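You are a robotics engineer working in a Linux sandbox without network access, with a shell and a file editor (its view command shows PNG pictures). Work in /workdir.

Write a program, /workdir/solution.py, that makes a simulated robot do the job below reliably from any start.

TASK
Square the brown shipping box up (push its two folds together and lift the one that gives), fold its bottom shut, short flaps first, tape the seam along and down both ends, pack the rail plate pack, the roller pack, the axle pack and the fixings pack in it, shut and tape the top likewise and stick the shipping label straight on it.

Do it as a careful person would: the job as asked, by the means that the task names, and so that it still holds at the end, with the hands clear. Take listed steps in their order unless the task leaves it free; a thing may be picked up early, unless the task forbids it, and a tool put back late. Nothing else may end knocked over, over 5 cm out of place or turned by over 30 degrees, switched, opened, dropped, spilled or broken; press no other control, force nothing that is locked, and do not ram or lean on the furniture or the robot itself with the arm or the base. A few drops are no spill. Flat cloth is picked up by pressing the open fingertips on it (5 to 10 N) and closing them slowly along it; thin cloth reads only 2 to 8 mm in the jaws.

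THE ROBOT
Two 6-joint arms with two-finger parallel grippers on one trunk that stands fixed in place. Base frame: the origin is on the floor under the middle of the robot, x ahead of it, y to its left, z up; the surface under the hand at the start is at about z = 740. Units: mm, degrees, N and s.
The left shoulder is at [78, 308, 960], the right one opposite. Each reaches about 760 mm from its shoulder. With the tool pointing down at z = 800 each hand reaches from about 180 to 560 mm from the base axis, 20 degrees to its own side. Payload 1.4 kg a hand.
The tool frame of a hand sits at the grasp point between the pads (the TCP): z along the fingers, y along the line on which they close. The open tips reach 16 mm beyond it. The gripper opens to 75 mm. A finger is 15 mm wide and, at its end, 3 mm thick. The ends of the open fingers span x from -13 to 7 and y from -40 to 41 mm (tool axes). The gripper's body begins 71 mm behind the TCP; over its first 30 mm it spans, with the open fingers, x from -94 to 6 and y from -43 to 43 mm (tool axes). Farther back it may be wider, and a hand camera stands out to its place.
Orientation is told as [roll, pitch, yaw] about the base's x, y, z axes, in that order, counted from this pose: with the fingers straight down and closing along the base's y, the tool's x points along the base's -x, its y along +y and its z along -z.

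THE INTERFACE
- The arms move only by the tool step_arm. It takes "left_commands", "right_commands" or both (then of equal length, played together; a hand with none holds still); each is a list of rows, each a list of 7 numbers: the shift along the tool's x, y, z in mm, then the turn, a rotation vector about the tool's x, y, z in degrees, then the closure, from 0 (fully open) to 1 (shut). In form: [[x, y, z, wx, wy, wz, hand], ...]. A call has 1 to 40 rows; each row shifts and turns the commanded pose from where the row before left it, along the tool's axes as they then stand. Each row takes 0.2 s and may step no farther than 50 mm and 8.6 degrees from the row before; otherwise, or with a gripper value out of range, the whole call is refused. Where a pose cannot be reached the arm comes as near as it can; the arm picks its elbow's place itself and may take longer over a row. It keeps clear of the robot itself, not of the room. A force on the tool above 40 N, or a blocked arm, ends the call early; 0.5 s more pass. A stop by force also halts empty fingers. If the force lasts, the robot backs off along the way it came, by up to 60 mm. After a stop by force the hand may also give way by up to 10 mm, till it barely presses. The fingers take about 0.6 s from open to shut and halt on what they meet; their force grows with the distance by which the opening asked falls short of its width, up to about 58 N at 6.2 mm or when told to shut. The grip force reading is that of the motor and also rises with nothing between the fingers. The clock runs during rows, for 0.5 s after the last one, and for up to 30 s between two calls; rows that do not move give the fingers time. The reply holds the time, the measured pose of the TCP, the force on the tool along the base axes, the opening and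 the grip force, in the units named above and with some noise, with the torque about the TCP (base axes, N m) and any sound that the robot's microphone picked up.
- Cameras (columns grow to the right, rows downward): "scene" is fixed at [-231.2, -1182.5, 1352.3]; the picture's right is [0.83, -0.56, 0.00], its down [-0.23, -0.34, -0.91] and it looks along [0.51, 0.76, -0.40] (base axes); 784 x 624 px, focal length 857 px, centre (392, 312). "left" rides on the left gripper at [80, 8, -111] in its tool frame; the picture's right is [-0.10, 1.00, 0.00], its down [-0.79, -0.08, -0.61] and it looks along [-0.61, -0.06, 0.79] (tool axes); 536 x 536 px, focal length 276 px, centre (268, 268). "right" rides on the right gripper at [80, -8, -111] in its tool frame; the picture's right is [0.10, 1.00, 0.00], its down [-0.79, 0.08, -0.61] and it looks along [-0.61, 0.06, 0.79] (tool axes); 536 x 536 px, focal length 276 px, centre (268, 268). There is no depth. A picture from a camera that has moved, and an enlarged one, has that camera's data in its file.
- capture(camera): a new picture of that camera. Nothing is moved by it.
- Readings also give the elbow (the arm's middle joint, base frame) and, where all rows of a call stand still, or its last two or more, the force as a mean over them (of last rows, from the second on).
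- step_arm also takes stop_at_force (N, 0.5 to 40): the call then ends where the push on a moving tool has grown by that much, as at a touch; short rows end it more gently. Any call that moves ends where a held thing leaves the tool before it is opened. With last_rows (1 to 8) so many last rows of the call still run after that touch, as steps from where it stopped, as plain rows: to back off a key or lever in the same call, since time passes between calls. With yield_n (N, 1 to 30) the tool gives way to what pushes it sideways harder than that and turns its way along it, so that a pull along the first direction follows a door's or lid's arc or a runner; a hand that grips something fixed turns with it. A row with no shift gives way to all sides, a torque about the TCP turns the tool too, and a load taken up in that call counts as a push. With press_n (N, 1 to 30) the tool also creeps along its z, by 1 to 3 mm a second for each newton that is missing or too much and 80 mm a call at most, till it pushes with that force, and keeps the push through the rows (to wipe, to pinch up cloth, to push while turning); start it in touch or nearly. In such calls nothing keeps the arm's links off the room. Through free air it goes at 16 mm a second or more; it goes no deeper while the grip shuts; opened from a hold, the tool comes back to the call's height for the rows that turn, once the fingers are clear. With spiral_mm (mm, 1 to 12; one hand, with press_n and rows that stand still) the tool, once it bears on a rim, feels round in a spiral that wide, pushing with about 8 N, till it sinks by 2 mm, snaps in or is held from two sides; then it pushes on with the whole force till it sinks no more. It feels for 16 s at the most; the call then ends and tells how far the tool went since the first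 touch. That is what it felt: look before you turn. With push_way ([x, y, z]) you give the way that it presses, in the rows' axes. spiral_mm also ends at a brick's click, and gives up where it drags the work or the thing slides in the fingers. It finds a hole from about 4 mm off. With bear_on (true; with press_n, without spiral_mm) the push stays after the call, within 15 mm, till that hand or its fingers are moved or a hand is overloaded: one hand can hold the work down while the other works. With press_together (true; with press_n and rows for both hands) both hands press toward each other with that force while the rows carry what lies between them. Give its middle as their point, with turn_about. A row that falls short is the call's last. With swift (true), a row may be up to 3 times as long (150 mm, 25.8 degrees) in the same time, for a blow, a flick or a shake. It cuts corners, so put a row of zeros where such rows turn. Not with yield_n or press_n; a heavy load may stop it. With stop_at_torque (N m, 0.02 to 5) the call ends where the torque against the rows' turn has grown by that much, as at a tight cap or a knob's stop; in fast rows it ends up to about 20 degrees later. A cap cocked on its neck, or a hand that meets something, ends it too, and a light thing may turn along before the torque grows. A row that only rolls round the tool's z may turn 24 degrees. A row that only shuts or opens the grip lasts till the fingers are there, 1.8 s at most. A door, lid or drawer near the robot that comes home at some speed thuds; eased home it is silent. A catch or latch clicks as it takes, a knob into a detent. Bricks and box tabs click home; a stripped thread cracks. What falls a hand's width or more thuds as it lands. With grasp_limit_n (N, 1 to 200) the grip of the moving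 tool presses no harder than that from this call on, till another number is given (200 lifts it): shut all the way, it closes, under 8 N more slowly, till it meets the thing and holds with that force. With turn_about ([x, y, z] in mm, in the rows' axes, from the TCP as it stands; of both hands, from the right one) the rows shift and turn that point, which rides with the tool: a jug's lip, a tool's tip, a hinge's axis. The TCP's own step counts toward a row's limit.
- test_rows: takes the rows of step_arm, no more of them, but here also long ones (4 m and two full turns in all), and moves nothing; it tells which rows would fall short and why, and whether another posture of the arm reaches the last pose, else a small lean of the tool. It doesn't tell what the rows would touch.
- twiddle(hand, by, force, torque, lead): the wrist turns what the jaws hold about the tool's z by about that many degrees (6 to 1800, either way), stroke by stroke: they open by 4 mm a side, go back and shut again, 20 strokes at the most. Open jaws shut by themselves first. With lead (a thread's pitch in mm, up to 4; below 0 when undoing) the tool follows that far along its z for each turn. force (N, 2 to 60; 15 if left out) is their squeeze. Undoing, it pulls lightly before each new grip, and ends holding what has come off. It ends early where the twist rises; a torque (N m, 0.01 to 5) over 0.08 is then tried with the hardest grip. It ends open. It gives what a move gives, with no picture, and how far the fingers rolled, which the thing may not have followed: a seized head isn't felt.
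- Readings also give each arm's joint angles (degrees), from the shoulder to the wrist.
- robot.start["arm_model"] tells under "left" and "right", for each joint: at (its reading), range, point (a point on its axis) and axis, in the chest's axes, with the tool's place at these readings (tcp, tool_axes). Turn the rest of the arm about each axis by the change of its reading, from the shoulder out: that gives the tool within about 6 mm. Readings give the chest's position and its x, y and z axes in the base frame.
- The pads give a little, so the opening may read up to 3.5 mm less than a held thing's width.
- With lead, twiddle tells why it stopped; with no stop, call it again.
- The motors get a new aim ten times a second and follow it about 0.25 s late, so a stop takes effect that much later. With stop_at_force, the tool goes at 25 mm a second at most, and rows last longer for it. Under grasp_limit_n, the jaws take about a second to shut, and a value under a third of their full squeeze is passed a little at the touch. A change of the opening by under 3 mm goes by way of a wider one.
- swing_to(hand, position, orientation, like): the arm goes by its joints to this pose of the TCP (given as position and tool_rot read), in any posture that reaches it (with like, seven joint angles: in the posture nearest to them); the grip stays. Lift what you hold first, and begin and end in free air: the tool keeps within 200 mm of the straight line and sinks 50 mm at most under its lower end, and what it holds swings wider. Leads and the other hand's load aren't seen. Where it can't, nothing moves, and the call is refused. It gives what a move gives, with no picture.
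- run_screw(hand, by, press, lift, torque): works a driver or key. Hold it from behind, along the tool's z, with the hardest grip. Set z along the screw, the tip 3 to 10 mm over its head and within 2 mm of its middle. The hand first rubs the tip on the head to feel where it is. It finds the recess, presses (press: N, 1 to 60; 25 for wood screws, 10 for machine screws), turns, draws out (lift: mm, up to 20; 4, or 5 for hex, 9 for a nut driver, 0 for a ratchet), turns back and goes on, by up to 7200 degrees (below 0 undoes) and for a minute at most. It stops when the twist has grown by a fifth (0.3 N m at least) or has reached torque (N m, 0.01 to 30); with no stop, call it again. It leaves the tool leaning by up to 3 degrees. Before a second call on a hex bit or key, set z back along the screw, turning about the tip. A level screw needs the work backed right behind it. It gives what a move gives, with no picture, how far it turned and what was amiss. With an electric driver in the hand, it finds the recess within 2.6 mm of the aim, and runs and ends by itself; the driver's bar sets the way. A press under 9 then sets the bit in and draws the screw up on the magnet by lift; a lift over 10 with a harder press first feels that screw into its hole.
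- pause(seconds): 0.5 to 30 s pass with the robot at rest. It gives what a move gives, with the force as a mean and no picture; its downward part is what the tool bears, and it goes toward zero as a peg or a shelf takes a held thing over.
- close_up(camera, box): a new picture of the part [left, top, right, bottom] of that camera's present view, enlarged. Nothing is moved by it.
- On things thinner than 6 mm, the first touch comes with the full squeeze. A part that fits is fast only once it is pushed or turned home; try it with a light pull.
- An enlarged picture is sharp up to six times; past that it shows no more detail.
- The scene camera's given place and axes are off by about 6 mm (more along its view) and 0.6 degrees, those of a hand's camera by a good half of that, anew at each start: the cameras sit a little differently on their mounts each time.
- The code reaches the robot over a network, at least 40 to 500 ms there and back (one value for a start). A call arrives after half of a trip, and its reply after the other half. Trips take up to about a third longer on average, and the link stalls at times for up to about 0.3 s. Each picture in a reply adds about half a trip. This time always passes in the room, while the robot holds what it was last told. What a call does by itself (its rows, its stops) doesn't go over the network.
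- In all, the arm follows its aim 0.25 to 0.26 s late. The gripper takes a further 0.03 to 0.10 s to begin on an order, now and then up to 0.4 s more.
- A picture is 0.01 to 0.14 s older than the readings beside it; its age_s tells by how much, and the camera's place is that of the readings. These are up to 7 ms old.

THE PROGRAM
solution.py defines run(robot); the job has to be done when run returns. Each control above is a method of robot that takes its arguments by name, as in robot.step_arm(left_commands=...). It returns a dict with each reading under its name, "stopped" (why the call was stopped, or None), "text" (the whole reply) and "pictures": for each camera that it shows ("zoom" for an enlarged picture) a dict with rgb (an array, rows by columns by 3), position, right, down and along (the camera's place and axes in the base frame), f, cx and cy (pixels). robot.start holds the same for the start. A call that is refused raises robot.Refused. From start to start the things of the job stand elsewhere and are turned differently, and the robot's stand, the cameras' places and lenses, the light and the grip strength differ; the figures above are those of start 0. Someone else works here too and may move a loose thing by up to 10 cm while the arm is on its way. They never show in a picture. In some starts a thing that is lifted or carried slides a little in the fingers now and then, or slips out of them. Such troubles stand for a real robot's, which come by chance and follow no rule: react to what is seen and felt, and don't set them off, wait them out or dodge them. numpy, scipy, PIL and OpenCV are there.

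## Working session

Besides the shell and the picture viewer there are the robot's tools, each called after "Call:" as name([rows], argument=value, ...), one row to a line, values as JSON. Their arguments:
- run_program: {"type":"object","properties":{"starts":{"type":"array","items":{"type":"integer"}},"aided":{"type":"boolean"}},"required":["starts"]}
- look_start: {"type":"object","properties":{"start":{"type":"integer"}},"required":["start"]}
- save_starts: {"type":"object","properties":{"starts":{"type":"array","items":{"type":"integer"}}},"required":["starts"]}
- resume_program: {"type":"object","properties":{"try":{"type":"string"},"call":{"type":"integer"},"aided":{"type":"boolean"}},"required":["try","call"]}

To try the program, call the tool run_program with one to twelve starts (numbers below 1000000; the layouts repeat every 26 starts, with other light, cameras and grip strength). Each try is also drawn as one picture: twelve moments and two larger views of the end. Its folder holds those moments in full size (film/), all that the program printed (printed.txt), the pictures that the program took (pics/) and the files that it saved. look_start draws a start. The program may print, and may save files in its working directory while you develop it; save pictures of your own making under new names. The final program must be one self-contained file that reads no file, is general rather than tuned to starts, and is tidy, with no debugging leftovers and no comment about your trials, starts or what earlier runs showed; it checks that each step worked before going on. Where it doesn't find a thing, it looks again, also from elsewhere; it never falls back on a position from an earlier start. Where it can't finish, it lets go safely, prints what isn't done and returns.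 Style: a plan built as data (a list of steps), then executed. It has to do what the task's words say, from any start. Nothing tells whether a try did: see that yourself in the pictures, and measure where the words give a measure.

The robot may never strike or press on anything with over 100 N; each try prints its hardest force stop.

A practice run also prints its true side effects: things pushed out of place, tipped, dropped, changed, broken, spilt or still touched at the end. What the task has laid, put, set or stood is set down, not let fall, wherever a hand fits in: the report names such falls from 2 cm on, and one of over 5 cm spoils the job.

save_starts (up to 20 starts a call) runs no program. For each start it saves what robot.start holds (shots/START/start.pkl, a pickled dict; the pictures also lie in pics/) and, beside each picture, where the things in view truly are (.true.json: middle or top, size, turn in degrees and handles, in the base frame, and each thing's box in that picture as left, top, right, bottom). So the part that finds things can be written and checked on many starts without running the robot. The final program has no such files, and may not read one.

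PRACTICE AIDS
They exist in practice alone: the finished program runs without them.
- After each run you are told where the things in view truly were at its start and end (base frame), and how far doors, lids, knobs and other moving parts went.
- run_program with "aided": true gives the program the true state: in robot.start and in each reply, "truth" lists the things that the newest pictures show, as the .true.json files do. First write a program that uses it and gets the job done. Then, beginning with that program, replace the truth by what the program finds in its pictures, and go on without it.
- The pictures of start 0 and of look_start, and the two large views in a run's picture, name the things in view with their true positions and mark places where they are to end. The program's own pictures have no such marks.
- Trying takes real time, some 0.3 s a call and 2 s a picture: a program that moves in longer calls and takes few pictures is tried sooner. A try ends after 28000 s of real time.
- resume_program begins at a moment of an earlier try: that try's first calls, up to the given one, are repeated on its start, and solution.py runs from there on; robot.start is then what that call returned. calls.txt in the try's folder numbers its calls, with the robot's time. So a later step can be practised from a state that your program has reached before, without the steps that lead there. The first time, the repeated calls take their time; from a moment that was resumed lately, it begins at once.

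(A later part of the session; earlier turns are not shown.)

```bash
cd /workdir; cat src/a_geom.py src/b_body.py
```

```text
import math

import cv2
import numpy as np
from scipy.optimize import least_squares
from scipy.spatial.transform import Rotation

# ---------------------------------------------------------------- geometry
# Poses are 4 x 4 matrices in the base frame; lengths are mm, angles degrees.

SIDES = ("left", "right")
TABLE = 740.0
EX, EY, EZ = np.eye(3)
TOOL_DOWN = np.diag([-1.0, 1.0, -1.0])


def vec(*values):
    return np.array(values, float)


def norm(v):
    return math.hypot(*v)


def unit(v):
    return np.asarray(v, float) / max(norm(v), 1e-9)


def sin(angle):
    return math.sin(math.radians(angle))


def cos(angle):
    return math.cos(math.radians(angle))


def heading(v):
    return math.degrees(math.atan2(v[1], v[0]))


def wrap(angle, period=360.0):
    return (angle + period / 2) % period - period / 2


def turn(axis, angle):
    return from_rotvec(unit(axis) * angle)


def from_rotvec(w):
    return cv2.Rodrigues(np.radians(np.asarray(w, float)))[0]


def to_rotvec(rot):
    return np.degrees(Rotation.from_matrix(rot).as_rotvec())


def pose(point=(0, 0, 0), rot=None):
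    m = np.eye(4)
    m[:3, 3] = point
    if rot is not None:
        m[:3, :3] = rot
    return m


def small_pose(six):
    return pose(six[:3], from_rotvec(six[3:]))


def flat_pose(x, y, z, yaw):
    return pose((x, y, z), turn(EZ, yaw))


def inverse(m):
    return pose(-m[:3, :3].T @ m[:3, 3], m[:3, :3].T)


def apply(m, points):
    return np.asarray(points, float) @ m[:3, :3].T + m[:3, 3]


def shifted(m, by):
    return pose(m[:3, 3] + by, m[:3, :3])


def blend(a, b, share):
    w = to_rotvec(a[:3, :3].T @ b[:3, :3])
    return pose(a[:3, 3] + share * (b[:3, 3] - a[:3, 3]), a[:3, :3] @ from_rotvec(share * w))


def gap(a, b):
    """Distance and angle between two poses."""
    return norm(a[:3, 3] - b[:3, 3]), norm(to_rotvec(a[:3, :3].T @ b[:3, :3]))


def tool_axes(along, closing):
    """Tool orientation with the fingers along one direction, closing as nearly as can be along another."""
    z = unit(along)
    y = unit(np.asarray(closing, float) - np.dot(closing, z) * z)
    return np.column_stack([np.cross(y, z), y, z])


def pointing(lean_x, lean_y, roll):
    """Tool pointing down and toward +x and +y by two angles; at roll 0 it closes along x with its camera toward -y."""
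    along = unit((math.tan(math.radians(lean_x)), math.tan(math.radians(lean_y)), -1))
    return turn(along, -roll) @ tool_axes(along, -EX)


def ramp(value, at, gives):
    return float(np.interp(value, at, gives))


# ---------------------------------------------------------------- the arms
# Joints: base, shoulder, elbow, wrist pitch, wrist yaw, roll; both arms are counted in the same sense.

ARM_BASE = {"left": vec(60, 300, 960), "right": vec(60, -300, 960)}
SHOULDER_OUT, UPPER_ARM, FOREARM, FOREARM_RISE, WRIST_LINK = 20.0, 264.0, 245.0, 60.0, 74.0
WRIST_IN_TOOL = vec(-44.0, 0.0, -166.3)
TIP = vec(-1, 0, 16)
JOINT_LOW = vec(-148, -88, 2, -88, -88, -118)
JOINT_HIGH = vec(148, 118, 175, 88, 88, 118)
JOINT_ZERO = vec(0, 0, 90, 0, 0, 0)
ARM_CHAIN = [(vec(0, 0, 0), EZ), (vec(SHOULDER_OUT, 0, 0), EY), (vec(0, 0, UPPER_ARM), EY),
             (vec(FOREARM, 0, FOREARM_RISE), EY), (vec(WRIST_LINK, 0, 0), EZ), (vec(0, 0, 0), EX)]
TOOL_ON_WRIST = pose((166.3, 0, -44.0), np.array([[0, 0, 1.0], [0, 1, 0], [-1, 0, 0]]))
GIVE = np.degrees(1 / vec(80, 80, 80, 10, 10, 10))  # degrees per N m by which a joint trails its command
FLEX = vec(0, 0.03, 0.17, 0.15, 1.0, 1.5)  # degrees per N m by which a link bends, unseen by the readings

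# An arm is a set of balls: x, y, z in the tool frame, and radius.
FINGER_BALLS = np.array([(3, 1, 13, 3), (-6, 1, 13, 3), (2, 2, -5, 5), (-22, 2, -5, 5), (0, 6, -25, 8),
                         (-42, 5, -25, 8), (-3, 13, -46, 11), (-48, 13, -46, 11), (-86, 4, -46, 9)], float)
HAND_BALLS = np.array([(-44, 0, -90, 35), (-44, 0, -128, 33), (-44, 0, -166, 37), (-20, 35, -66, 16),
                       (-20, -35, -66, 16), (-68, 35, -66, 16), (-68, -35, -66, 16), (88, 0, -120, 19),
                       (55, 0, -110, 9), (20, 0, -100, 9)], float)
FINGER_COUNT = 2 * len(FINGER_BALLS)
HAND_COUNT = FINGER_COUNT + len(HAND_BALLS)


def solve_joints(tool):
    """Joint angles for a tool pose, given from the arm's base, and how far the arm is from full stretch."""
    wrist = apply(tool, WRIST_IN_TOOL)
    base = heading(wrist)
    plane = turn(EZ, base)
    along = plane.T @ tool[:3, 2]
    yaw = math.degrees(math.asin(min(1.0, max(-1.0, along[1]))))
    dip = wrap(heading((along[0], -along[2])) - 45) + 45
    out = math.hypot(wrist[0], wrist[1]) - SHOULDER_OUT - WRIST_LINK * cos(dip)
    up = wrist[2] + WRIST_LINK * sin(dip)
    span, fore = math.hypot(out, up), math.hypot(FOREARM, FOREARM_RISE)
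    used = min(max(span, 20.0), UPPER_ARM + fore - 0.01)
    inner = math.degrees(math.acos((UPPER_ARM ** 2 + used ** 2 - fore ** 2) / (2 * UPPER_ARM * used)))
    shoulder = heading((up, out)) - inner
    fore_dip = heading((FOREARM, FOREARM_RISE)) - heading(vec(out, up) - UPPER_ARM * vec(sin(shoulder), cos(shoulder)))
    roll_frame = (plane @ turn(EY, dip) @ turn(EZ, yaw)).T @ tool[:3, 1]
    joints = vec(base, shoulder, 90 + fore_dip - shoulder, dip - fore_dip, yaw, heading(roll_frame[1:]))
    return joints, UPPER_ARM + fore - span


def chain(base, joints):
    """Tool pose, and a point and the direction of each joint's axis."""
    m, points, axes = base, [], []
    for (offset, axis), angle in zip(ARM_CHAIN, joints - JOINT_ZERO):
        m = m @ pose(offset, from_rotvec(axis * angle))
        points.append(m[:3, 3])
        axes.append(m[:3, :3] @ axis)
    return m @ TOOL_ON_WRIST, np.array(points), np.array(axes)


def torques(points, axes, at, force):
    """Torque (N m) about each joint of a force that acts at a point."""
    return np.sum(np.cross(at - points, force) * axes, axis=1) / 1000


def sag(joints):
    """How far the links bend under their own weight."""
    tool, points, axes = chain(np.eye(4), joints)
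    masses = [(6, 7, apply(tool, (-38, 0, -95))), (4, 4, points[4]), (3, 6.5, points[3]), (2, 11.5, points[2])]
    total = np.zeros(6)
    for count, weight, at in masses:
        arm = at - points[:count]
        total[:count] += weight * (arm[:, 0] * axes[:count, 1] - arm[:, 1] * axes[:count, 0]) / 1000
    return FLEX * total


class Load:
    """What a hand holds: its weight, and its centre and balls in the tool frame."""

    def __init__(self, weight=0.0, centre=(0, 0, 0), balls=()):
        self.weight, self.centre, self.balls = weight, vec(*centre), np.array(balls, float).reshape(-1, 4)


class Arm:
    """One arm. Its errors are: six joint offsets, the shift and tilt of its base, and those of its camera."""

    def __init__(self, side):
        self.side, self.outward = side, -1.0 if side == "left" else 1.0
        self.opening, self.load = 75.0, Load()
        self.set_errors(np.zeros(18))

    def set_errors(self, errors):
        self.errors = errors
        self.base = pose(ARM_BASE[self.side]) @ small_pose(errors[6:12])

    def joints(self, tool):
        return solve_joints(inverse(self.base) @ tool)[0]

    def tool(self, joints):
        return chain(self.base, joints)[0]

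    def true_pose(self, read):
        joints = solve_joints(shifted(read, -ARM_BASE[self.side]))[0] + self.errors[:6]
        return self.tool(joints + sag(joints))

    def read_pose(self, true):
        joints = self.joints(true)
        return chain(pose(ARM_BASE[self.side]), joints - sag(joints) - self.errors[:6])[0]

    def pressing(self, tool, force, at=TIP):
        """The pose to ask for so that the soft arm, standing at the tool pose, exerts a force with one of its points."""
        joints = self.joints(tool)
        _, points, axes = chain(self.base, joints)
        return self.tool(joints + (GIVE + FLEX) * torques(points, axes, apply(tool, at), np.asarray(force, float)))

    def shape(self, tool, opening=None):
        """The balls of the arm (fingers, hand, links, load), and the room left to its limits and to itself."""
        joints, slack = solve_joints(inverse(self.base) @ tool)
        _, points, axes = chain(self.base, joints)
        shoulder, elbow, pitch, wrist = points[1:5]
        finger = FINGER_BALLS + (0, (self.opening if opening is None else opening) / 2, 0, 0)
        hand = np.vstack([np.stack([finger, finger * (1, -1, 1, 1)], axis=1).reshape(-1, 4), HAND_BALLS])
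        bend = elbow + turn(axes[1], joints[1] + joints[2] - 90) @ EZ * FOREARM_RISE
        links = [(*(wrist + 72 * axes[4]), 42), (*pitch, 42)]
        links += [(*(pitch + share * (bend - pitch)), 34) for share in (0.25, 0.5, 0.75, 1.0)]
        links += [(*(elbow + share * (shoulder - elbow)), radius)
                  for share, radius in ((0, 50), (0.3, 38), (0.55, 38), (0.8, 40), (1, 50))]
        balls = np.vstack([moved_balls(tool, hand), links, moved_balls(tool, self.load.balls)])
        carried = np.delete(balls, np.s_[HAND_COUNT:HAND_COUNT + len(links)], axis=0)
        read = joints - self.errors[:6]
        spare = min(np.min(read - JOINT_LOW), np.min(JOINT_HIGH - read), slack / 2, between(carried, np.array(links[-4:])) - 10)
        return balls, float(spare)


# ---------------------------------------------------------------- room
# Everything that is not an arm is a block: a pose and three half sizes.

def moved_balls(frame, balls):
    return np.column_stack([apply(frame, balls[:, :3]), balls[:, 3]])


def between(some, others):
    """Room between two sets of balls."""
    return float(np.min(np.linalg.norm(some[:, None, :3] - others[:, :3], axis=2) - some[:, 3:] - others[:, 3]))


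def block(frame, low, high):
    low, high = vec(*low), vec(*high)
    return frame @ pose((low + high) / 2), (high - low) / 2


def clearances(balls, blocks):
    """Room between each ball and the nearest block; below zero inside one."""
    if not blocks:
        return np.full(len(balls), 999.0)
    frames, halves = np.array([b[0] for b in blocks]), np.array([b[1] for b in blocks])
    beyond = np.abs((balls[None, :, :3] - frames[:, None, :3, 3]) @ frames[:, :3, :3]) - halves[:, None]
    return (np.linalg.norm(np.maximum(beyond, 0), axis=2) + np.minimum(beyond.max(axis=2), 0)).min(axis=0) - balls[:, 3]


TABLE_BLOCK = block(np.eye(4), (-300, -1500, 0), (1500, 1500, TABLE))
STAND_BLOCKS = [block(np.eye(4), (-400, -450, 0), (115, 450, 860)), block(np.eye(4), (-100, -70, 0), (70, 70, 1700))]
```

```bash
cd /workdir; cat src/c_rig.py dev/lib1.py dev/exp.sh dev/show.sh
```

```text
# ---------------------------------------------------------------- moving

class Trouble(Exception):
    """A step did not go as it should."""


class Rig:
    """Moves the arms. Poses given to it and by it are true ones; it turns them into what the motors read."""

    def __init__(self, robot):
        self.robot, self.reply = robot, robot.pause(seconds=0.5)
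        self.left, self.right = self.arms = Arm("left"), Arm("right")
        self.command, self.aim, self.squeeze = {}, {}, {}
        for arm in self.arms:
            arm.opening = self.width(arm)
            self.squeeze[arm] = self.reply[arm.side + "_finger_force"] > 8
            self.take_over(arm)

    def other(self, arm):
        return self.right if arm is self.left else self.left

    def read(self, arm):
        roll, pitch, yaw = self.reply[arm.side + "_tool_rot"]
        return pose(self.reply[arm.side + "_position"], turn(EZ, yaw) @ turn(EY, pitch) @ turn(EX, roll) @ TOOL_DOWN)

    def at(self, arm):
        return arm.true_pose(self.read(arm))

    def tip(self, arm):
        return apply(self.at(arm), TIP)

    def force(self, arm):
        return vec(*self.reply[arm.side + "_wrist_force"])

    def width(self, arm):
        return self.reply[arm.side + "_width"]

    def take_over(self, arm):
        self.command[arm], self.aim[arm] = self.read(arm), self.at(arm)

    def wait(self, seconds):
        self.reply = self.robot.pause(seconds=seconds)

    def rows(self, arm, poses):
        """Rows that lead an arm through poses, and the last command."""
        before, rows = self.command[arm], []
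        closure = 1.0 if self.squeeze[arm] else min(1.0, max(0.0, 1 - arm.opening / 75))
        for tool in poses:
            if arm.load.weight:
                tool = arm.pressing(tool, arm.load.weight * EZ, arm.load.centre)
            step = inverse(before) @ arm.read_pose(tool)
            six = np.append(step[:3, 3], to_rotvec(step[:3, :3]))
            six /= max(1.0, norm(six[:3]) / 49.5, norm(six[3:]) / 8.5)
            rows.append([float(value) for value in six] + [closure])
            before = before @ small_pose(six)
        return rows, before

    def in_steps(self, paths, speed, spin):
        """The paths of the arms, cut into equally many rows."""
        paths = {arm: [self.aim[arm]] + (path if isinstance(path, list) else [path]) for arm, path in paths.items()}
        length = max(len(path) for path in paths.values())
        paths = {arm: path + path[-1:] * (length - len(path)) for arm, path in paths.items()}
        fine = {arm: [] for arm in paths}
        for i in range(1, length):
            gaps = np.max([gap(path[i - 1], path[i]) for path in paths.values()], axis=0)
            count = max(1, math.ceil(max(gaps / (0.2 * speed, 0.2 * spin))))
            for arm, path in paths.items():
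                fine[arm] += [blend(path[i - 1], path[i], (k + 1) / count) for k in range(count)]
        return fine

    def move(self, paths, speed=100.0, spin=30.0, rest=0, **options):
        """Leads arms along straight lines through poses; paths maps each arm to a pose or a list of them."""
        fine = {arm: path + path[-1:] * rest for arm, path in self.in_steps(paths, speed, spin).items()}
        for first in range(0, max(len(path) for path in fine.values()), 40):
            commands = {}
            for arm, path in fine.items():
                commands[arm.side + "_commands"], self.command[arm] = self.rows(arm, path[first:first + 40])
                self.aim[arm] = path[first:first + 40][-1]
            self.reply = self.robot.step_arm(**commands, **options)
            if self.reply["stopped"] or "out of reach" in self.reply["text"]:
                for arm in fine:
                    self.take_over(arm)
                raise Trouble(self.reply["stopped"] or "a pose was out of reach")

    def jaws(self, arm, opening, rest=2):
        arm.opening, self.squeeze[arm] = opening, False
        self.move({arm: self.aim[arm]}, rest=rest)

    def grip(self, arm, force):
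        """Shuts the jaws on something and tells their width."""
        self.squeeze[arm] = True
        self.move({arm: self.aim[arm]}, rest=4, grasp_limit_n=force)
        arm.opening = self.width(arm)
        return arm.opening

    def settle(self, arm, goal):
        """Makes up for what a free hand trails by; returns that correction, to be put before later poses."""
        trim = goal @ inverse(self.at(arm)) @ self.aim[arm] @ inverse(goal)
        if gap(trim @ goal, goal)[0] > 25:
            raise Trouble("a hand is held back by something")
        self.move({arm: trim @ goal}, speed=40, rest=1)
        return trim

    def room(self, arm, tool, blocks, others=None):
        """The least room that an arm has at a pose."""
        balls, spare = arm.shape(tool)
        room = min(4 * spare, clearances(balls, blocks).min())
        return room if others is None else min(room, between(balls, others) - 15)

    def route(self, arm, goal, blocks, margin=18.0):
        """Poses on a free way to a goal, or None."""
        others = self.other(arm).shape(self.at(self.other(arm)))[0]
        ends = [self.aim[arm], goal]
        rooms = [self.room(arm, end, blocks, others) for end in ends]
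        if rooms[1] < 0:
            return None

        def roomy(tool):
            room = self.room(arm, tool, blocks, others)
            return room >= margin or any(room >= there - 3 + 0.15 * np.dot(gap(tool, end), (1, 2)) for end, there in zip(ends, rooms))

        def spread(a, b):
            return [a + (b - a) * share for share in np.linspace(0, 1, int(np.max(np.abs(b - a) * (3, 3, 3, 2, 2, 1)) / 7) + 2)[1:]]

        def free(a, b):
            points = spread(a, b)
            return all(roomy(arm.tool(joints)) for joints in points[::-4] + points)

        trees = [[[arm.joints(end)]] for end in ends]
        chance = np.random.default_rng(0)
        for attempt in range(-1, 240):
            side = attempt % 2
            way = trees[side][0]
            if attempt >= 0:
                way = trees[side][0 if attempt < 8 else chance.integers(len(trees[side]))]
                tool = arm.tool(way[-1])
                if attempt < 8:
                    step = arm.joints(shifted(tool, (60 * EZ, 130 * EZ, -70 * tool[:3, 2], 200 * EZ - 60 * EX)[attempt // 2]))
                else:
                    step = way[-1] + chance.uniform(0, 0.6) * (trees[1 - side][0][0] - way[-1]) + chance.normal(0, 18, 6) - (0, 10, 0, 0, 0, 0)
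                if not free(way[-1], step):
                    continue
                way = way + [step]
                trees[side].append(way)
            for rest in sorted(trees[1 - side], key=lambda other: norm(other[-1] - way[-1]))[:3]:
                if free(way[-1], rest[-1]):
                    whole = rest + way[::-1] if side else way + rest[::-1]
                    return [arm.tool(joints) for a, b in zip(whole, whole[1:]) for joints in spread(a, b)]
        return None

    def travel(self, arm, goal, blocks, opening=None, speed=220.0):
        """Takes one arm through free air to a pose."""
        if opening is not None:
            arm.opening, self.squeeze[arm] = opening, False
        way = self.route(arm, goal, blocks) or self.route(arm, goal, blocks, margin=6.0)
        if way is None:
            raise Trouble("there is no free way for the %s arm" % arm.side)
        self.move({arm: way}, speed=speed, spin=40, rest=1)


import pickle, time, builtins, itertools
np.set_printoptions(precision=1, suppress=True, linewidth=170)
def print(*a):
    builtins.print(*a)
    with open('log.txt','a') as f: builtins.print(*a,file=f)
def print(*a):
    with open('log.txt','a') as f: builtins.print(*a,file=f)
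I=lambda v: ','.join('%d' % round(x) for x in v)
def show(g,tag,*arms):
    pickle.dump({k:v for k,v in g.reply.items() if k!='pictures'}, open('last.pkl','wb'))
    for a in arms or g.arms: print('%.0f'%g.reply['time'],tag,a.side[0],'tip',I(g.tip(a)),'err',I(g.tip(a)-apply(g.aim[a],TIP)),'F',I(g.force(a)),'w%.0f'%g.width(a))
def snap(g,cam,box=None,tag=''):
    r = g.robot.capture(camera=cam) if box is None else g.robot.close_up(camera=cam, box=[int(v) for v in box])
    d = dict(next(iter(r['pictures'].values()))); g.n=getattr(g,'n',0)+1
    d['truth'] = g.truth = r.get('truth'); d['read'] = {k: v for k, v in g.reply.items() if k not in ('pictures', 'text', 'truth')}; d['cam'] = cam; d['tag'] = tag
    pickle.dump(d, open(f'snap{g.n:03d}.pkl', 'wb')); return d
def zoom(g, point, size, tag=''):
    if not hasattr(g,'sc'): g.sc = g.robot.start['pictures'].get('scene') or snap(g,'scene')
    p = g.sc; c = np.array([p['right'], p['down'], p['along']]) @ (np.asarray(point) - p['position'])
    u, v = c[:2] / c[2] * p['f'] + [p['cx'], p['cy']]; h = size / 2 / c[2] * p['f']; w = h * 784 / 624
    return snap(g,'scene', [max(0,u - w), max(0,v - h), min(784,u + w), min(624,v + h)], tag)
def things(t):
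    if isinstance(t, dict): t = t.get('things', t)
    return {x['name'].replace('brown shipping box ', ''): x for x in t or []}
KNOWN=('leaflet','pack','label','flap','wall','inside','brown shipping box')
def state(g, tag='',watch=()):
    t = things(g.reply.get('truth'))
    ab = {'left':'L','right':'R','front':'F','back':'B','wall':'w','bottom':'b','top':'t','flap':''}
    s = ' '.join(''.join(ab[w] for w in k.split()) + '=%d' % v['now'] for k, v in sorted(t.items(), key=lambda kv: kv[0].split()[::-1]) if 'now' in v and all(w in ab for w in k.split()) and k not in('back wall','right wall'))
    b = t.get('brown shipping box')
    print('     >>', tag, s, (I(b['centre']), b['yaw'], b['tilt']) if b else '', *[(k[-8:], I(v['centre']), v.get('yaw'), v.get('tilt')) for k,v in t.items() if 'centre' in v and (k in watch or not any(w in k for w in KNOWN))])
    return t
def tip(point, R, at=TIP): return pose(np.asarray(point, float) - R @ vec(*at), R)
CAL2={'left':vec(-1.02,0.56,0.16,1.48,2.05,1.00,12.88,0.03,4.05,0.36,-1.12,-0.00,0.18,-0.61,-6.71,-0.37,-0.28,-0.11),'right':vec(-0.51,-0.40,0.18,-7.46,0.53,1.04,-23.76,-0.66,4.20,0.08,-0.36,-0.00,-2.26,-0.47,2.15,0.12,-0.24,-0.02),}
def rig2(robot):
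    g=Rig(robot)
    for a in g.arms: a.set_errors(CAL2[a.side]); g.take_over(a)
    return g
ROOM2=STAND_BLOCKS+[TABLE_BLOCK,block(flat_pose(680,170,740,-70),(-60,-85,0),(60,60,78)),block(np.eye(4),(720,-900,0),(900,900,1050)),block(np.eye(4),(260,130,0),(540,400,775))]
#!/bin/bash
# usage: dev/exp.sh < experiment code
cd /workdir; cat > dev/cur_exp.py; cat src/[a-c]_*.py dev/lib1.py dev/cur_exp.py > solution.py; python3 dev/mock.py
#!/bin/bash
# usage: dev/show.sh COLS W  : log of the last run + montage of its pictures in tmp/m1.png
cd /workdir; d=$(ls -d runs/* | tail -1); echo $d; grep -A12 Traceback $d/printed.txt; cat $d/log.txt | sed 's/[A-Z][bt]=0 //g; s/\.0\b//g; s/  */ /g; s/\[ /[/g' | cut -c1-${3:-150}
python3 - $d ${1:-3} ${2:-400} <<'PY'
import sys,glob,pickle; sys.path.insert(0,'/workdir/dev')
from montage import montage
ps=[pickle.load(open(f,'rb')) for f in sorted(glob.glob(sys.argv[1]+'/snap*.pkl'))]
if ps: montage([p['rgb'][...,::-1].copy() for p in ps],'/workdir/tmp/m1.png',int(sys.argv[2]),int(sys.argv[3]),['%d %s'%(i+1,p['tag']) for i,p in enumerate(ps)])
PY
```

```bash
cd /workdir; cat dev/fl2.py dev/gun2.py
```

```text
FLAPS={'left':(180,120,82,-3.5),'right':(0,120,82,-3.5),'far':(90,85,117,0),'near':(-90,85,117,0)}
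def flap_frame(S,h,name,a):
    yaw,d,w,dz=FLAPS[name]   # x outward normal, y along the hinge, z along the flap
    return S@pose((0,0,h+dz),turn(EZ,yaw))@pose((d,0,0),turn(EY,-a))
def box_blocks(S,h,ang={},skip=()):
    out=[]
    for n,(yaw,d,w,dz) in FLAPS.items():
        out.append(block(flap_frame(S,h,n,0),(0,-w-6,-h-dz),(3.5,w+6,0)))
        if n not in skip: out.append(block(flap_frame(S,h,n,ang.get(n,0)),(0,-w,0),(3.5,w,85)))
    return out
def on_flap(S,h,name,a,r,v,R,o=0):
    Fl=flap_frame(S,h,name,a); n=Fl[:3,0]
    pts=np.array([(7,3,0),(7,-3,0),(-7,3,0),(-7,-3,0)],float); d=np.min(pts@R.T@n)
    return tip(apply(Fl,(3.5+o-d,v,r)),R)
def best(arm,make,*ranges,opening=0,other=None):
    top=None
    for par in itertools.product(*ranges):
        sc=99
        for i,(T,bl) in enumerate(make(*par)):
            b,s=arm.shape(T,opening); d=clearances(b,bl+ROOM2)
            sc=min(sc,2*s,d[FINGER_COUNT:].min(),d[8:FINGER_COUNT].min()+8,2*d[4:8].min()+16)
            if other: sc=min(sc,between(b,other[i])-10)
            if top and sc<top[0]: break
        if not top or sc>top[0]: top=(sc,par)
    print('  best',arm.side,round(top[0]),top[1]); return top[1]
def shorts2(g,S,h,hold=12,top=140):
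    P={}; mid=[block(S,(-3,-200,h),(3,200,h+200))]
    for A in g.arms:
        def at(a,o,t0,t1,ty,ro,v,A=A): return on_flap(S,h,A.side,a,ramp(a,[0,60,140],[58,62,70]),v,S[:3,:3]@pointing(-A.outward*ramp(a,[0,120],[t0,t1]),ty,ro),o)
        par=best(A,lambda *p:[(at(a,o,*p),box_blocks(S,h,{A.side:a})+mid) for a,o in ((140,0),(90,0),(0,0),(0,35))],(35,50),(22,32),(0,15),(-90,-70,-50,50,70,90),(-20,0,20))
        P[A]=lambda a,o=0,at=at,par=par: at(a,o,*par)
        g.travel(A,P[A](0,40),ROOM2+box_blocks(S,h),0)
    def go(L,**k): g.move({A:[A.pressing(P[A](a,o),-flap_frame(S,h,A.side,a)[:3,0]*f) for a,o,f in L] for A in g.arms},**k)
    go([(a,0,min(a/20,2)) for a in range(0,91,10)],rest=2); state(g); print('  off',*[I(g.tip(A)-apply(P[A](90),TIP)) for A in g.arms])
    go([(a,0,3) for a in range(100,top+1,10)],rest=2); show(g,'in'); state(g); snap(g,'scene'); print('  off',*[I(g.tip(A)-apply(P[A](top),TIP)) for A in g.arms])
    go([(top,0,5)]); g.wait(hold); state(g)
    go([(a,0,0) for a in (120,100,80,60)]+[(40,40,0)]); state(g)
def longs2(g,S,h,hold=15):
    who={g.left:'near',g.right:'far'}; P={}; K=((90,0),(0,0),(45,0),(0,35)); mid=[block(S,(-3,-200,h+60),(3,200,h+200))]; sh={'left':90,'right':90}
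    for A in g.arms:
        def at(a,o,tx,t0,t1,ro,v,A=A): return on_flap(S,h,who[A],a,ramp(a,[0,60],[68,66]),-v,S[:3,:3]@pointing(-A.outward*tx,ramp(a,[0,90],[t0,t1]),ro),o)
        par=best(A,lambda *p:[(at(a,o,*p),box_blocks(S,h,dict(sh,near=max(a,25),far=max(a,25)))+mid*(a>80)) for a,o in K],(35,45),(32,42),(10,20,30),(-90,-60,-30,0,30,60,90),(0,))
        P[A]=lambda a,o=0,at=at,par=par: at(a,o,*par)
        g.travel(A,P[A](0,50),ROOM2+box_blocks(S,h,dict(left=75,right=75)),0)
    def go(L,**k): g.move({A:[A.pressing(P[A](a,o),-flap_frame(S,h,who[A],a)[:3,0]*f) for a,o,f in L] for A in g.arms},**k)
    for L in ([(0,0,0),(5,0,4),(15,0,7),(30,0,7)],[(45,0,7),(60,0,7)],[(75,0,7),(90,0,8)]):
        go(L,rest=2); show(g,'L%d'%L[-1][0]); state(g)
    snap(g,'scene'); g.wait(hold); state(g)
    go([(70,0,0),(50,0,0),(45,30,0)]); state(g); show(g,'end')
def longs3(g,S,h,hold=8):
    who={g.left:'near',g.right:'far'}; P={}; K=((90,0),(0,0),(45,0),(0,35)); mid=[block(S,(-3,-200,h+60),(3,200,h+200))]; sh={'left':90,'right':90}
    for A in g.arms:
        def at(a,o,r,tx,t0,t1,ro,A=A): return on_flap(S,h,who[A],a,r or ramp(a,[0,60],[68,62]),0,S[:3,:3]@pointing(-A.outward*tx,ramp(a,[0,90],[t0,t1]),ro),o)
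        par=best(A,lambda *p:[(at(a,o,0,*p),box_blocks(S,h,dict(sh,near=max(a,25),far=max(a,25)))+mid*(a>80)) for a,o in K],(35,45),(32,42),(10,20,30),(-90,-60,-30,0,30,60,90))
        P[A]=lambda a,o=0,r=0,at=at,par=par: at(a,o,r,*par)
    A,B=g.right,g.left; bl=ROOM2+box_blocks(S,h,dict(left=75,right=75))
    Wl=lambda o,*p: on_flap(S,h,who[B],0,-14,0,S[:3,:3]@pointing(*p),o)
    wp=best(B,lambda *p:[(Wl(o,*p),bl) for o in (0,30)],(0,20,40),(30,40,50),(-90,-60,-30,0,30,60,90)); W=lambda o: Wl(o,*wp)
    g.travel(B,W(30),bl,0); g.travel(A,P[A](0,50),bl,0); state(g)
    def F(X,a):
        Fl=flap_frame(S,h,who[X],a); return -Fl[:3,0]*ramp(a,[0,8,22,45,90],[0,5,7.5,5,6])-Fl[:3,2]*ramp(a,[0,8,30,70],[0,2.5,3,0])
    flat=lambda f: vec(f[0],f[1],0)
    for L in ((0,4,8,15,22,30),(40,50,60),(70,80,90)):
        g.move({A:[A.pressing(P[A](a),F(A,a)) for a in L],B:[B.pressing(W(0),-flat(F(A,a))) for a in L]},speed=70,rest=2); show(g,'far%d'%L[-1],A); state(g)
    g.move({A:A.pressing(P[A](90),(0,0,-12)),B:[W(20),P[B](0,20),P[B](0)]}); state(g); snap(g,'scene')
    for L in ((4,8,15,22,30),(40,50,60),(70,80,90)):
        g.move({B:[B.pressing(P[B](a),F(B,a)) for a in L],A:[A.pressing(P[A](90),vec(0,0,-12)-.8*flat(F(B,a))) for a in L]},speed=70,rest=2); show(g,'near%d'%L[-1],B); state(g)
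    g.move({X:X.pressing(P[X](90),(0,0,-9)) for X in g.arms}); g.wait(hold); state(g); snap(g,'scene')
    for f in (5,2):
        g.move({X:X.pressing(P[X](90),(0,0,-f)) for X in g.arms},rest=2); show(g,'f%d'%f); state(g)
    g.move({X:[P[X](70),P[X](50),P[X](45,30)] for X in g.arms}); state(g)
def gunG(c,yaw):
    R=turn(EZ,yaw); return pose(vec(*c,769)-R@vec(-139,52,0),R)
def gunpose(S,u,z,th,v=0):
    x=-EZ*cos(th)-EX*sin(th); y=EX*cos(th)-EZ*sin(th)
    return S@pose((u,v,z),np.column_stack([x,y,np.cross(x,y)]))
HF=pose((-200,36,0),tool_axes((sin(25),0,-cos(25)),EY))
HR=pose((-190,36,0),tool_axes((sin(10),0,-cos(10)),-EY))
GUNBALLS=np.array([(0,0,15,13),(0,0,-15,13),(-35,15,0,28),(-80,60,0,32),(-104,85,0,32),(-128,60,0,32),(-104,35,0,32),(-230,36,0,18),(-275,36,0,18)],float)
def gunload(): return Load(4.5,apply(inverse(HR),(-115,45,0)),moved_balls(inverse(HR),GUNBALLS))
def gunblocks(G): return [block(G,(-160,-12,-29),(12,114,29)),block(G,(-290,26,-16),(-160,46,16))]
def take_gun(g,G,bl,by=48):
    A=g.right; T=G@HF
    g.travel(A,T@pose((0,0,-70)),bl+gunblocks(G),70); g.move({A:T},rest=1); print(g.grip(A,200))
    Gs=[blend(G@pose((-190,36,0)),flat_pose(425,-535,769,40),a)@pose((190,-36,0)) for a in np.linspace(0,1,6)]; G=Gs[-1]
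    g.move({A:[x@HF for x in Gs]},rest=2); g.jaws(A,70); g.move({A:G@HF@pose((0,0,-80))})
    T=G@HR; g.travel(A,T@pose((0,0,-90)),bl+gunblocks(G)); snap(g,'right'); g.move({A:T},rest=1); show(g,'on',A); state(g); print(g.grip(A,200))
    snap(g,'right'); A.load=gunload(); g.move({A:shifted(T,(0,0,110))},rest=2); show(g,'lift',A); state(g)
def standS(g):
    b=things(g.reply['truth'])['brown shipping box']; return flat_pose(*b['centre'][:2],740,b['yaw'])@pose((0,86.7,0))
def hold(g,S,h,u,f=13):
    A=g.left; R=S[:3,:3]@pointing(32,0,-90); P=lambda z: tip(apply(S,(u,0,h+7+z)),R)
    g.travel(A,P(85),ROOM2+box_blocks(S,h,dict(left=90,right=90,near=50,far=50)),52)
    g.move({A:[P(50),A.pressing(P(0),(0,0,-f))]},rest=2); show(g,'hold',A); print('  off',I(g.tip(A)-apply(P(0),TIP))); state(g)
def roll_to(g,S,L,tag,speed=60,v=0):
    A=g.right; at=inverse(HR)[:3,3]
    g.move({A:[A.pressing(gunpose(S,u,z,th,v)@HR,S[:3,:3]@(fu,0,fz),at) for u,z,th,fu,fz in L]},speed=speed,spin=20,rest=2)
    G=inverse(S)@g.at(A)@inverse(HR); pickle.dump({k:v for k,v in g.reply.items() if k!='pictures'}, open('last.pkl','wb'))
    print('%.0f'%g.reply['time'],tag,'roller',I(G[:3,3]),'th %.0f'%heading((-G[2,0],-G[0,0])),'axis',I(G[:3,2]*57.3),'F',I(S[:3,:3].T@g.force(A))); state(g)
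```

View /workdir/start0/pics/000_scene.png

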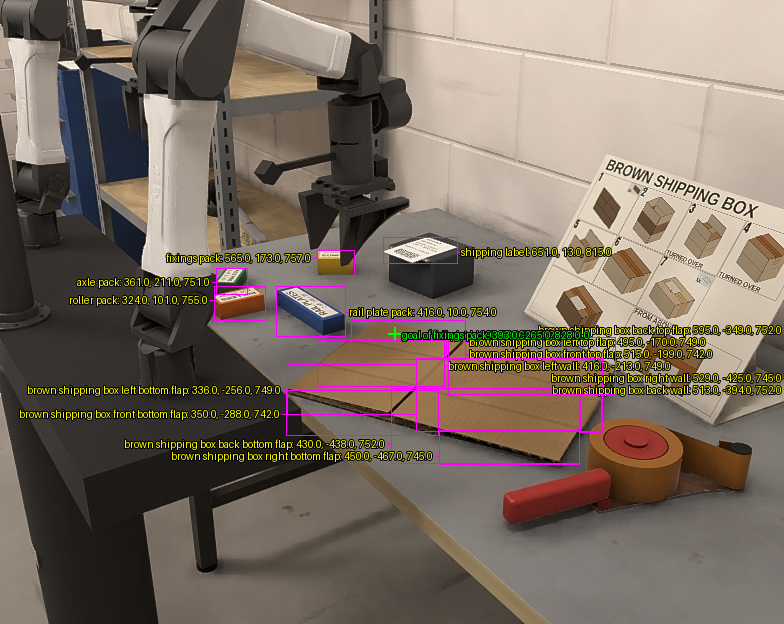

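```bash
cd /workdir; cat dev/cur_exp.py | tail -20; cat runs/035_start2/log.txt; cat runs/034_start2/log.txt; ls runs/035_start2 runs/035_start2/film; cat dev/mock.py
```

```text
def hold(g,S,h,u,f=13):
    A=g.left; R=S[:3,:3]@pointing(32,0,-90); P=lambda z: tip(apply(S,(u,0,h+7+z)),R)
    g.travel(A,P(85),ROOM2+box_blocks(S,h,dict(left=90,right=90,near=50,far=50)),52)
    g.move({A:[P(50),A.pressing(P(0),(0,0,-f))]},rest=2); show(g,'hold',A); print('  off',I(g.tip(A)-apply(P(0),TIP))); state(g)
def roll_to(g,S,L,tag,speed=60,v=0):
    A=g.right; at=inverse(HR)[:3,3]
    g.move({A:[A.pressing(gunpose(S,u,z,th,v)@HR,S[:3,:3]@(fu,0,fz),at) for u,z,th,fu,fz in L]},speed=speed,spin=20,rest=2)
    G=inverse(S)@g.at(A)@inverse(HR); pickle.dump({k:v for k,v in g.reply.items() if k!='pictures'}, open('last.pkl','wb'))
    print('%.0f'%g.reply['time'],tag,'roller',I(G[:3,3]),'th %.0f'%heading((-G[2,0],-G[0,0])),'axis',I(G[:3,2]*57.3),'F',I(S[:3,:3].T@g.force(A))); state(g)
def run(robot):
    g=rig2(robot); S=flat_pose(406,-96,740,-81); h=186.5
    longs3(g,S,h)
    S2=standS(g); print(S2[:3,3],heading(S2[:3,0]))
    if hasattr(robot,'T'): S2=S
    elif gap(S,S2)[1]>12 or things(g.reply['truth'])['front bottom flap']['now']<40: return
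    S=S2; bl=ROOM2+box_blocks(S,h,dict(left=90,right=90,near=50,far=50))
    take_gun(g,gunG((512,-561),-10),bl)
    hold(g,S,h,-55)
    g.travel(g.right,gunpose(S,180,140,10)@HR,ROOM2+box_blocks(S,h,dict(left=90,right=90,near=90,far=90)))
    roll_to(g,S,[(170,140,10,0,0)],'near'); snap(g,'scene'); snap(g,'left')
  best left 15 (45, 42, 30, 30)
  best right 14 (45, 32, 10, 0)
  best left 16 (40, 50, -60)
     >>  Bb=-1 Fb=-1 Lb=92 Rb=91 Bt=0 Ft=0 Lt=0 Rt=0 Lw=89 ('320,-109,876', -81.0, 90)
536 far30 r tip 475,-93,969 err 41,4,16 F 7,1,2 w0
     >>  Bb=24 Fb=-1 Lb=92 Rb=91 Bt=0 Ft=0 Lt=0 Rt=0 Lw=87 ('308,-109,876', -81.0, 90)
538 far60 r tip 471,-93,968 err 45,7,29 F 7,1,6 w0
     >>  Bb=24 Fb=-1 Lb=92 Rb=91 Bt=0 Ft=2 Lt=0 Rt=0 Lw=87 ('304,-109,876', -81.0, 90)
540 far90 r tip 474,-93,959 err 48,13,56 F 5,0,11 w0
     >>  Bb=24 Fb=-1 Lb=92 Rb=91 Bt=-1 Ft=3 Lt=0 Rt=0 Lw=87 ('302,-110,876', -81.0, 90)
     >>  Bb=14 Fb=13 Lb=91 Rb=90 Bt=-4 Ft=1 Lt=0 Rt=0 Lw=87 ('269,-101,877', -87.0, 90)
547 near30 l tip 343,-90,965 err -12,-22,26 F -3,-1,2 w0
     >>  Bb=11 Fb=65 Lb=91 Rb=90 Bt=-9 Ft=4 Lt=0 Rt=0 Lw=87 ('260,-98,876', -88.0, 90)
548 near60 l tip 370,-84,943 err 1,-10,22 F 1,0,0 w0
     >>  Bb=11 Fb=65 Lb=91 Rb=90 Bt=-10 Ft=5 Lt=0 Rt=0 Lw=87 ('258,-99,876', -88.0, 90)
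550 near90 l tip 381,-89,942 err 19,-18,61 F -8,5,12 w0
     >>  Bb=12 Fb=66 Lb=91 Rb=90 Bt=-5 Ft=1 Lt=0 Rt=0 Lw=89 ('268,-98,876', -90.0, 90)
     >>  Bb=12 Fb=67 Lb=91 Rb=90 Bt=-4 Ft=0 Lt=0 Rt=0 Lw=89 ('269,-98,876', -90.0, 90)
561 f5 l tip 383,-90,942 err 17,-14,54 F -6,5,10 w0
561 f5 r tip 458,-109,916 err 32,-5,7 F 6,1,3 w0
     >>  Bb=12 Fb=66 Lb=91 Rb=90 Bt=-4 Ft=0 Lt=0 Rt=0 Lw=89 ('269,-98,876', -90.0, 90)
562 f2 l tip 382,-95,949 err 6,-4,34 F -3,4,6 w0
562 f2 r tip 455,-107,919 err 27,-10,-5 F 6,-2,1 w0
     >>  Bb=11 Fb=61 Lb=91 Rb=90 Bt=-3 Ft=1 Lt=0 Rt=0 Lw=89 ('267,-98,876', -91.0, 90)
     >>  Bb=10 Fb=37 Lb=91 Rb=90 Bt=-1 Ft=1 Lt=0 Rt=0 Lw=92 ('259,-95,876', -95.0, 90)
[ 345.4 -102.6  740. ] -95.0
21.7
587 on r tip 430,-533,755 err 4,1,2 F 0,0,0 w70
     >>  Bb=10 Fb=37 Lb=91 Rb=90 Bt=-1 Ft=1 Lt=0 Rt=0 Lw=92 ('259,-95,876', -95.0, 90) ('tape gun', '459,-487,769', 40.0, 0)
21.7
591 lift r tip 436,-534,862 err 9,0,-1 F 1,1,-5 w22
     >>  Bb=10 Fb=37 Lb=91 Rb=90 Bt=-1 Ft=1 Lt=0 Rt=0 Lw=92 ('259,-95,876', -95.0, 90) ('tape gun', '462,-486,877', 40.0, 1)
  best left 15 (45, 42, 30, 30)
  best right 14 (45, 32, 10, 0)
534 far30 l tip 338,-100,928 err 0,1,5 F -1,0,0 w0
534 far30 r tip 436,-96,954 err 2,1,2 F 1,0,1 w0
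     >>  Bb=-1 Fb=0 Lb=91 Rb=90 Bt=0 Ft=0 Lt=0 Rt=0 Lw=88 ('283,-156,876', -41.0, 90)
535 far60 l tip 325,-105,923 err 0,1,5 F 0,1,0 w0
535 far60 r tip 428,-100,949 err 2,1,10 F 3,-1,4 w0
     >>  Bb=-1 Fb=0 Lb=91 Rb=90 Bt=0 Ft=0 Lt=0 Rt=0 Lw=87 ('280,-158,876', -44.0, 90)
537 far90 l tip 314,-110,920 err 1,1,6 F -1,0,0 w0
537 far90 r tip 424,-101,941 err -2,4,38 F 0,-2,12 w0
     >>  Bb=-4 Fb=-2 Lb=91 Rb=90 Bt=1 Ft=0 Lt=0 Rt=0 Lw=87 ('280,-157,876', -45.0, 90)
     >>  Bb=-1 Fb=-8 Lb=92 Rb=120 Bt=1 Ft=3 Lt=0 Rt=0 Lw=87 ('268,-173,876', -42.0, 89)
542 near30 l tip 355,-79,968 err 0,-11,28 F -3,1,4 w0
542 near30 r tip 408,-115,894 err 8,6,18 F 0,1,6 w0
     >>  Bb=-6 Fb=-8 Lb=92 Rb=119 Bt=0 Ft=4 Lt=0 Rt=0 Lw=87 ('266,-174,876', -41.0, 90)
543 near60 l tip 375,-87,971 err 6,-13,50 F -6,3,9 w0
543 near60 r tip 412,-116,892 err 1,5,17 F 1,0,5 w0
     >>  Bb=-13 Fb=-8 Lb=92 Rb=120 Bt=1 Ft=3 Lt=0 Rt=0 Lw=88 ('269,-172,876', -43.0, 90)
545 near90 l tip 395,-83,928 err 32,-13,48 F 2,0,6 w0
545 near90 r tip 418,-118,889 err -3,3,13 F -1,-1,3 w0
     >>  Bb=-58 Fb=-1 Lb=92 Rb=122 Bt=-5 Ft=1 Lt=0 Rt=0 Lw=87 ('265,-179,877', -44.0, 90)
     >>  Bb=-62 Fb=-1 Lb=92 Rb=118 Bt=-5 Ft=1 Lt=0 Rt=0 Lw=87 ('265,-179,876', -44.0, 90)
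556 f6 l tip 384,-82,918 err 22,-11,38 F 1,-1,5 w0
556 f6 r tip 425,-106,902 err -1,0,-1 F -1,0,0 w0
     >>  Bb=-64 Fb=-1 Lb=92 Rb=110 Bt=-4 Ft=1 Lt=0 Rt=0 Lw=87 ('265,-178,877', -44.0, 90)
558 f4 l tip 383,-84,919 err 13,-3,22 F -1,-1,3 w0
558 f4 r tip 428,-102,913 err 1,0,0 F 0,1,0 w0
     >>  Bb=-59 Fb=-1 Lb=92 Rb=102 Bt=-2 Ft=1 Lt=0 Rt=0 Lw=87 ('271,-173,882', -44.0, 92)
559 f2 l tip 381,-91,926 err 4,-1,12 F -1,2,1 w0
559 f2 r tip 430,-97,920 err 2,0,-4 F 1,0,-1 w0
     >>  Bb=-53 Fb=-1 Lb=92 Rb=97 Bt=-1 Ft=1 Lt=0 Rt=0 Lw=87 ('272,-171,884', -45.0, 92)
     >>  Bb=-36 Fb=-1 Lb=92 Rb=92 Bt=0 Ft=1 Lt=0 Rt=0 Lw=87 ('265,-160,876', -49.0, 90)
[ 330.4 -103.1  740. ] -49.00000000000001
21.7
584 on r tip 431,-534,755 err 4,0,2 F -2,2,0 w70
     >>  Bb=-36 Fb=-1 Lb=92 Rb=92 Bt=0 Ft=1 Lt=0 Rt=0 Lw=87 ('265,-160,876', -49.0, 90) ('tape gun', '457,-487,769', 39.0, 0)
21.7
588 lift r tip 436,-534,863 err 9,0,0 F 1,0,-5 w22
     >>  Bb=-36 Fb=-1 Lb=92 Rb=92 Bt=0 Ft=1 Lt=0 Rt=0 Lw=87 ('265,-160,876', -49.0, 90) ('tape gun', '460,-487,878', 40.0, 1)
596 hold l tip 405,-10,918 err 38,-9,43 F 2,3,12 w53
  off 8,32,-16
     >>  Bb=-36 Fb=-1 Lb=102 Rb=91 Bt=2 Ft=1 Lt=0 Rt=0 Lw=87 ('307,-123,924', -49.0, 109) ('tape gun', '460,-487,878', 40.0, 1)
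605 near roller 171,6,144 th 10 axis 1,-57,-1 F 1,0,-4
     >>  Bb=-36 Fb=-1 Lb=102 Rb=91 Bt=2 Ft=1 Lt=0 Rt=0 Lw=87 ('307,-123,924', -49.0, 109) ('tape gun', '449,-337,1011', 95.0, 91)
runs/035_start2:
calls.txt
film
film.png
last.pkl
log.txt
pics
printed.txt
snap001.pkl
snap002.pkl
solution.py

runs/035_start2/film:
00_509s.png
01_509s.png
02_536s.png
03_536s.png
04_544s.png
05_544s.png
06_560s.png
07_560s.png
08_589s.png
09_589s.png
10_600s.png
11_600s.png
import sys, pickle, json, os
sys.path.insert(0,'/workdir')
import solution as S, numpy as np
from scipy.spatial.transform import Rotation
class Mock:
    class Refused(Exception): pass
    def __init__(s,n):
        s.start=pickle.load(open(f'/workdir/shots/{n}/start.pkl','rb'))
        th={}
        for c in ('scene','left','right'):
            for t in json.load(open(f'/workdir/shots/{n}/pics/000_{c}.true.json'))['things']: th[t['name']]=t
        s.start['truth']=list(th.values()); s.r=dict(s.start); s.n=0
        if os.environ.get('FROM'):
            s.r.update(pickle.load(open(os.environ['FROM'],'rb'))); s.start=dict(s.r)
        s.r['text']=''; s.r['stopped']=None; s.T={}; s.A={k:S.Arm(k) for k in S.SIDES}
        for k in S.SIDES:
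            r,p,y=s.r[k+'_tool_rot']; s.T[k]=S.pose(s.r[k+'_position'],S.turn(S.EZ,y)@S.turn(S.EY,p)@S.turn(S.EX,r)@S.TOOL_DOWN)
    def step_arm(s,left_commands=None,right_commands=None,**kw):
        s.n+=1; worst={}
        for i in range(len(left_commands or right_commands)):
            for k,rows in (('left',left_commands),('right',right_commands)):
                if rows: r=rows[i]; s.T[k]=s.T[k]@S.pose(r[:3],S.from_rotvec(r[3:6])); s.r[k+'_width']=75*(1-r[6])
            sh={k:s.A[k].shape(s.T[k],s.r[k+'_width']) for k in S.SIDES}
            for k,v in (('left',sh['left'][1]),('right',sh['right'][1]),('arms',S.between(sh['left'][0],sh['right'][0]))):
                if v<min(1,worst.get(k,(9,))[0]): worst[k]=(round(v),i,s.A[k].joints(s.T[k]).round() if k in s.A else '')
        if worst: S.print('!! call',s.n,worst)
        for k in S.SIDES:
            p=s.T[k][:3,3].copy(); p[2]+=max(0,740-S.apply(s.T[k],(-3,0,16))[2])
            s.r[k+'_position']=list(p); s.r[k+'_tool_rot']=list(Rotation.from_matrix(s.T[k][:3,:3]@S.TOOL_DOWN).as_euler('xyz',degrees=True))
        return dict(s.r)
    def pause(s,**k): return dict(s.r)
    def capture(s,camera,**k): return dict(s.r,pictures={camera:s.start['pictures'][camera]})
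    close_up=capture
os.makedirs('/tmp/mock',exist_ok=True); os.chdir('/tmp/mock'); open('log.txt','w').close()
import warnings; warnings.simplefilter('ignore')
try: S.run(Mock(int(os.environ.get('S',2))))
finally: print(''.join(l for l in open('log.txt') if '!!' in l or 'best' in l) or 'reach ok')
```

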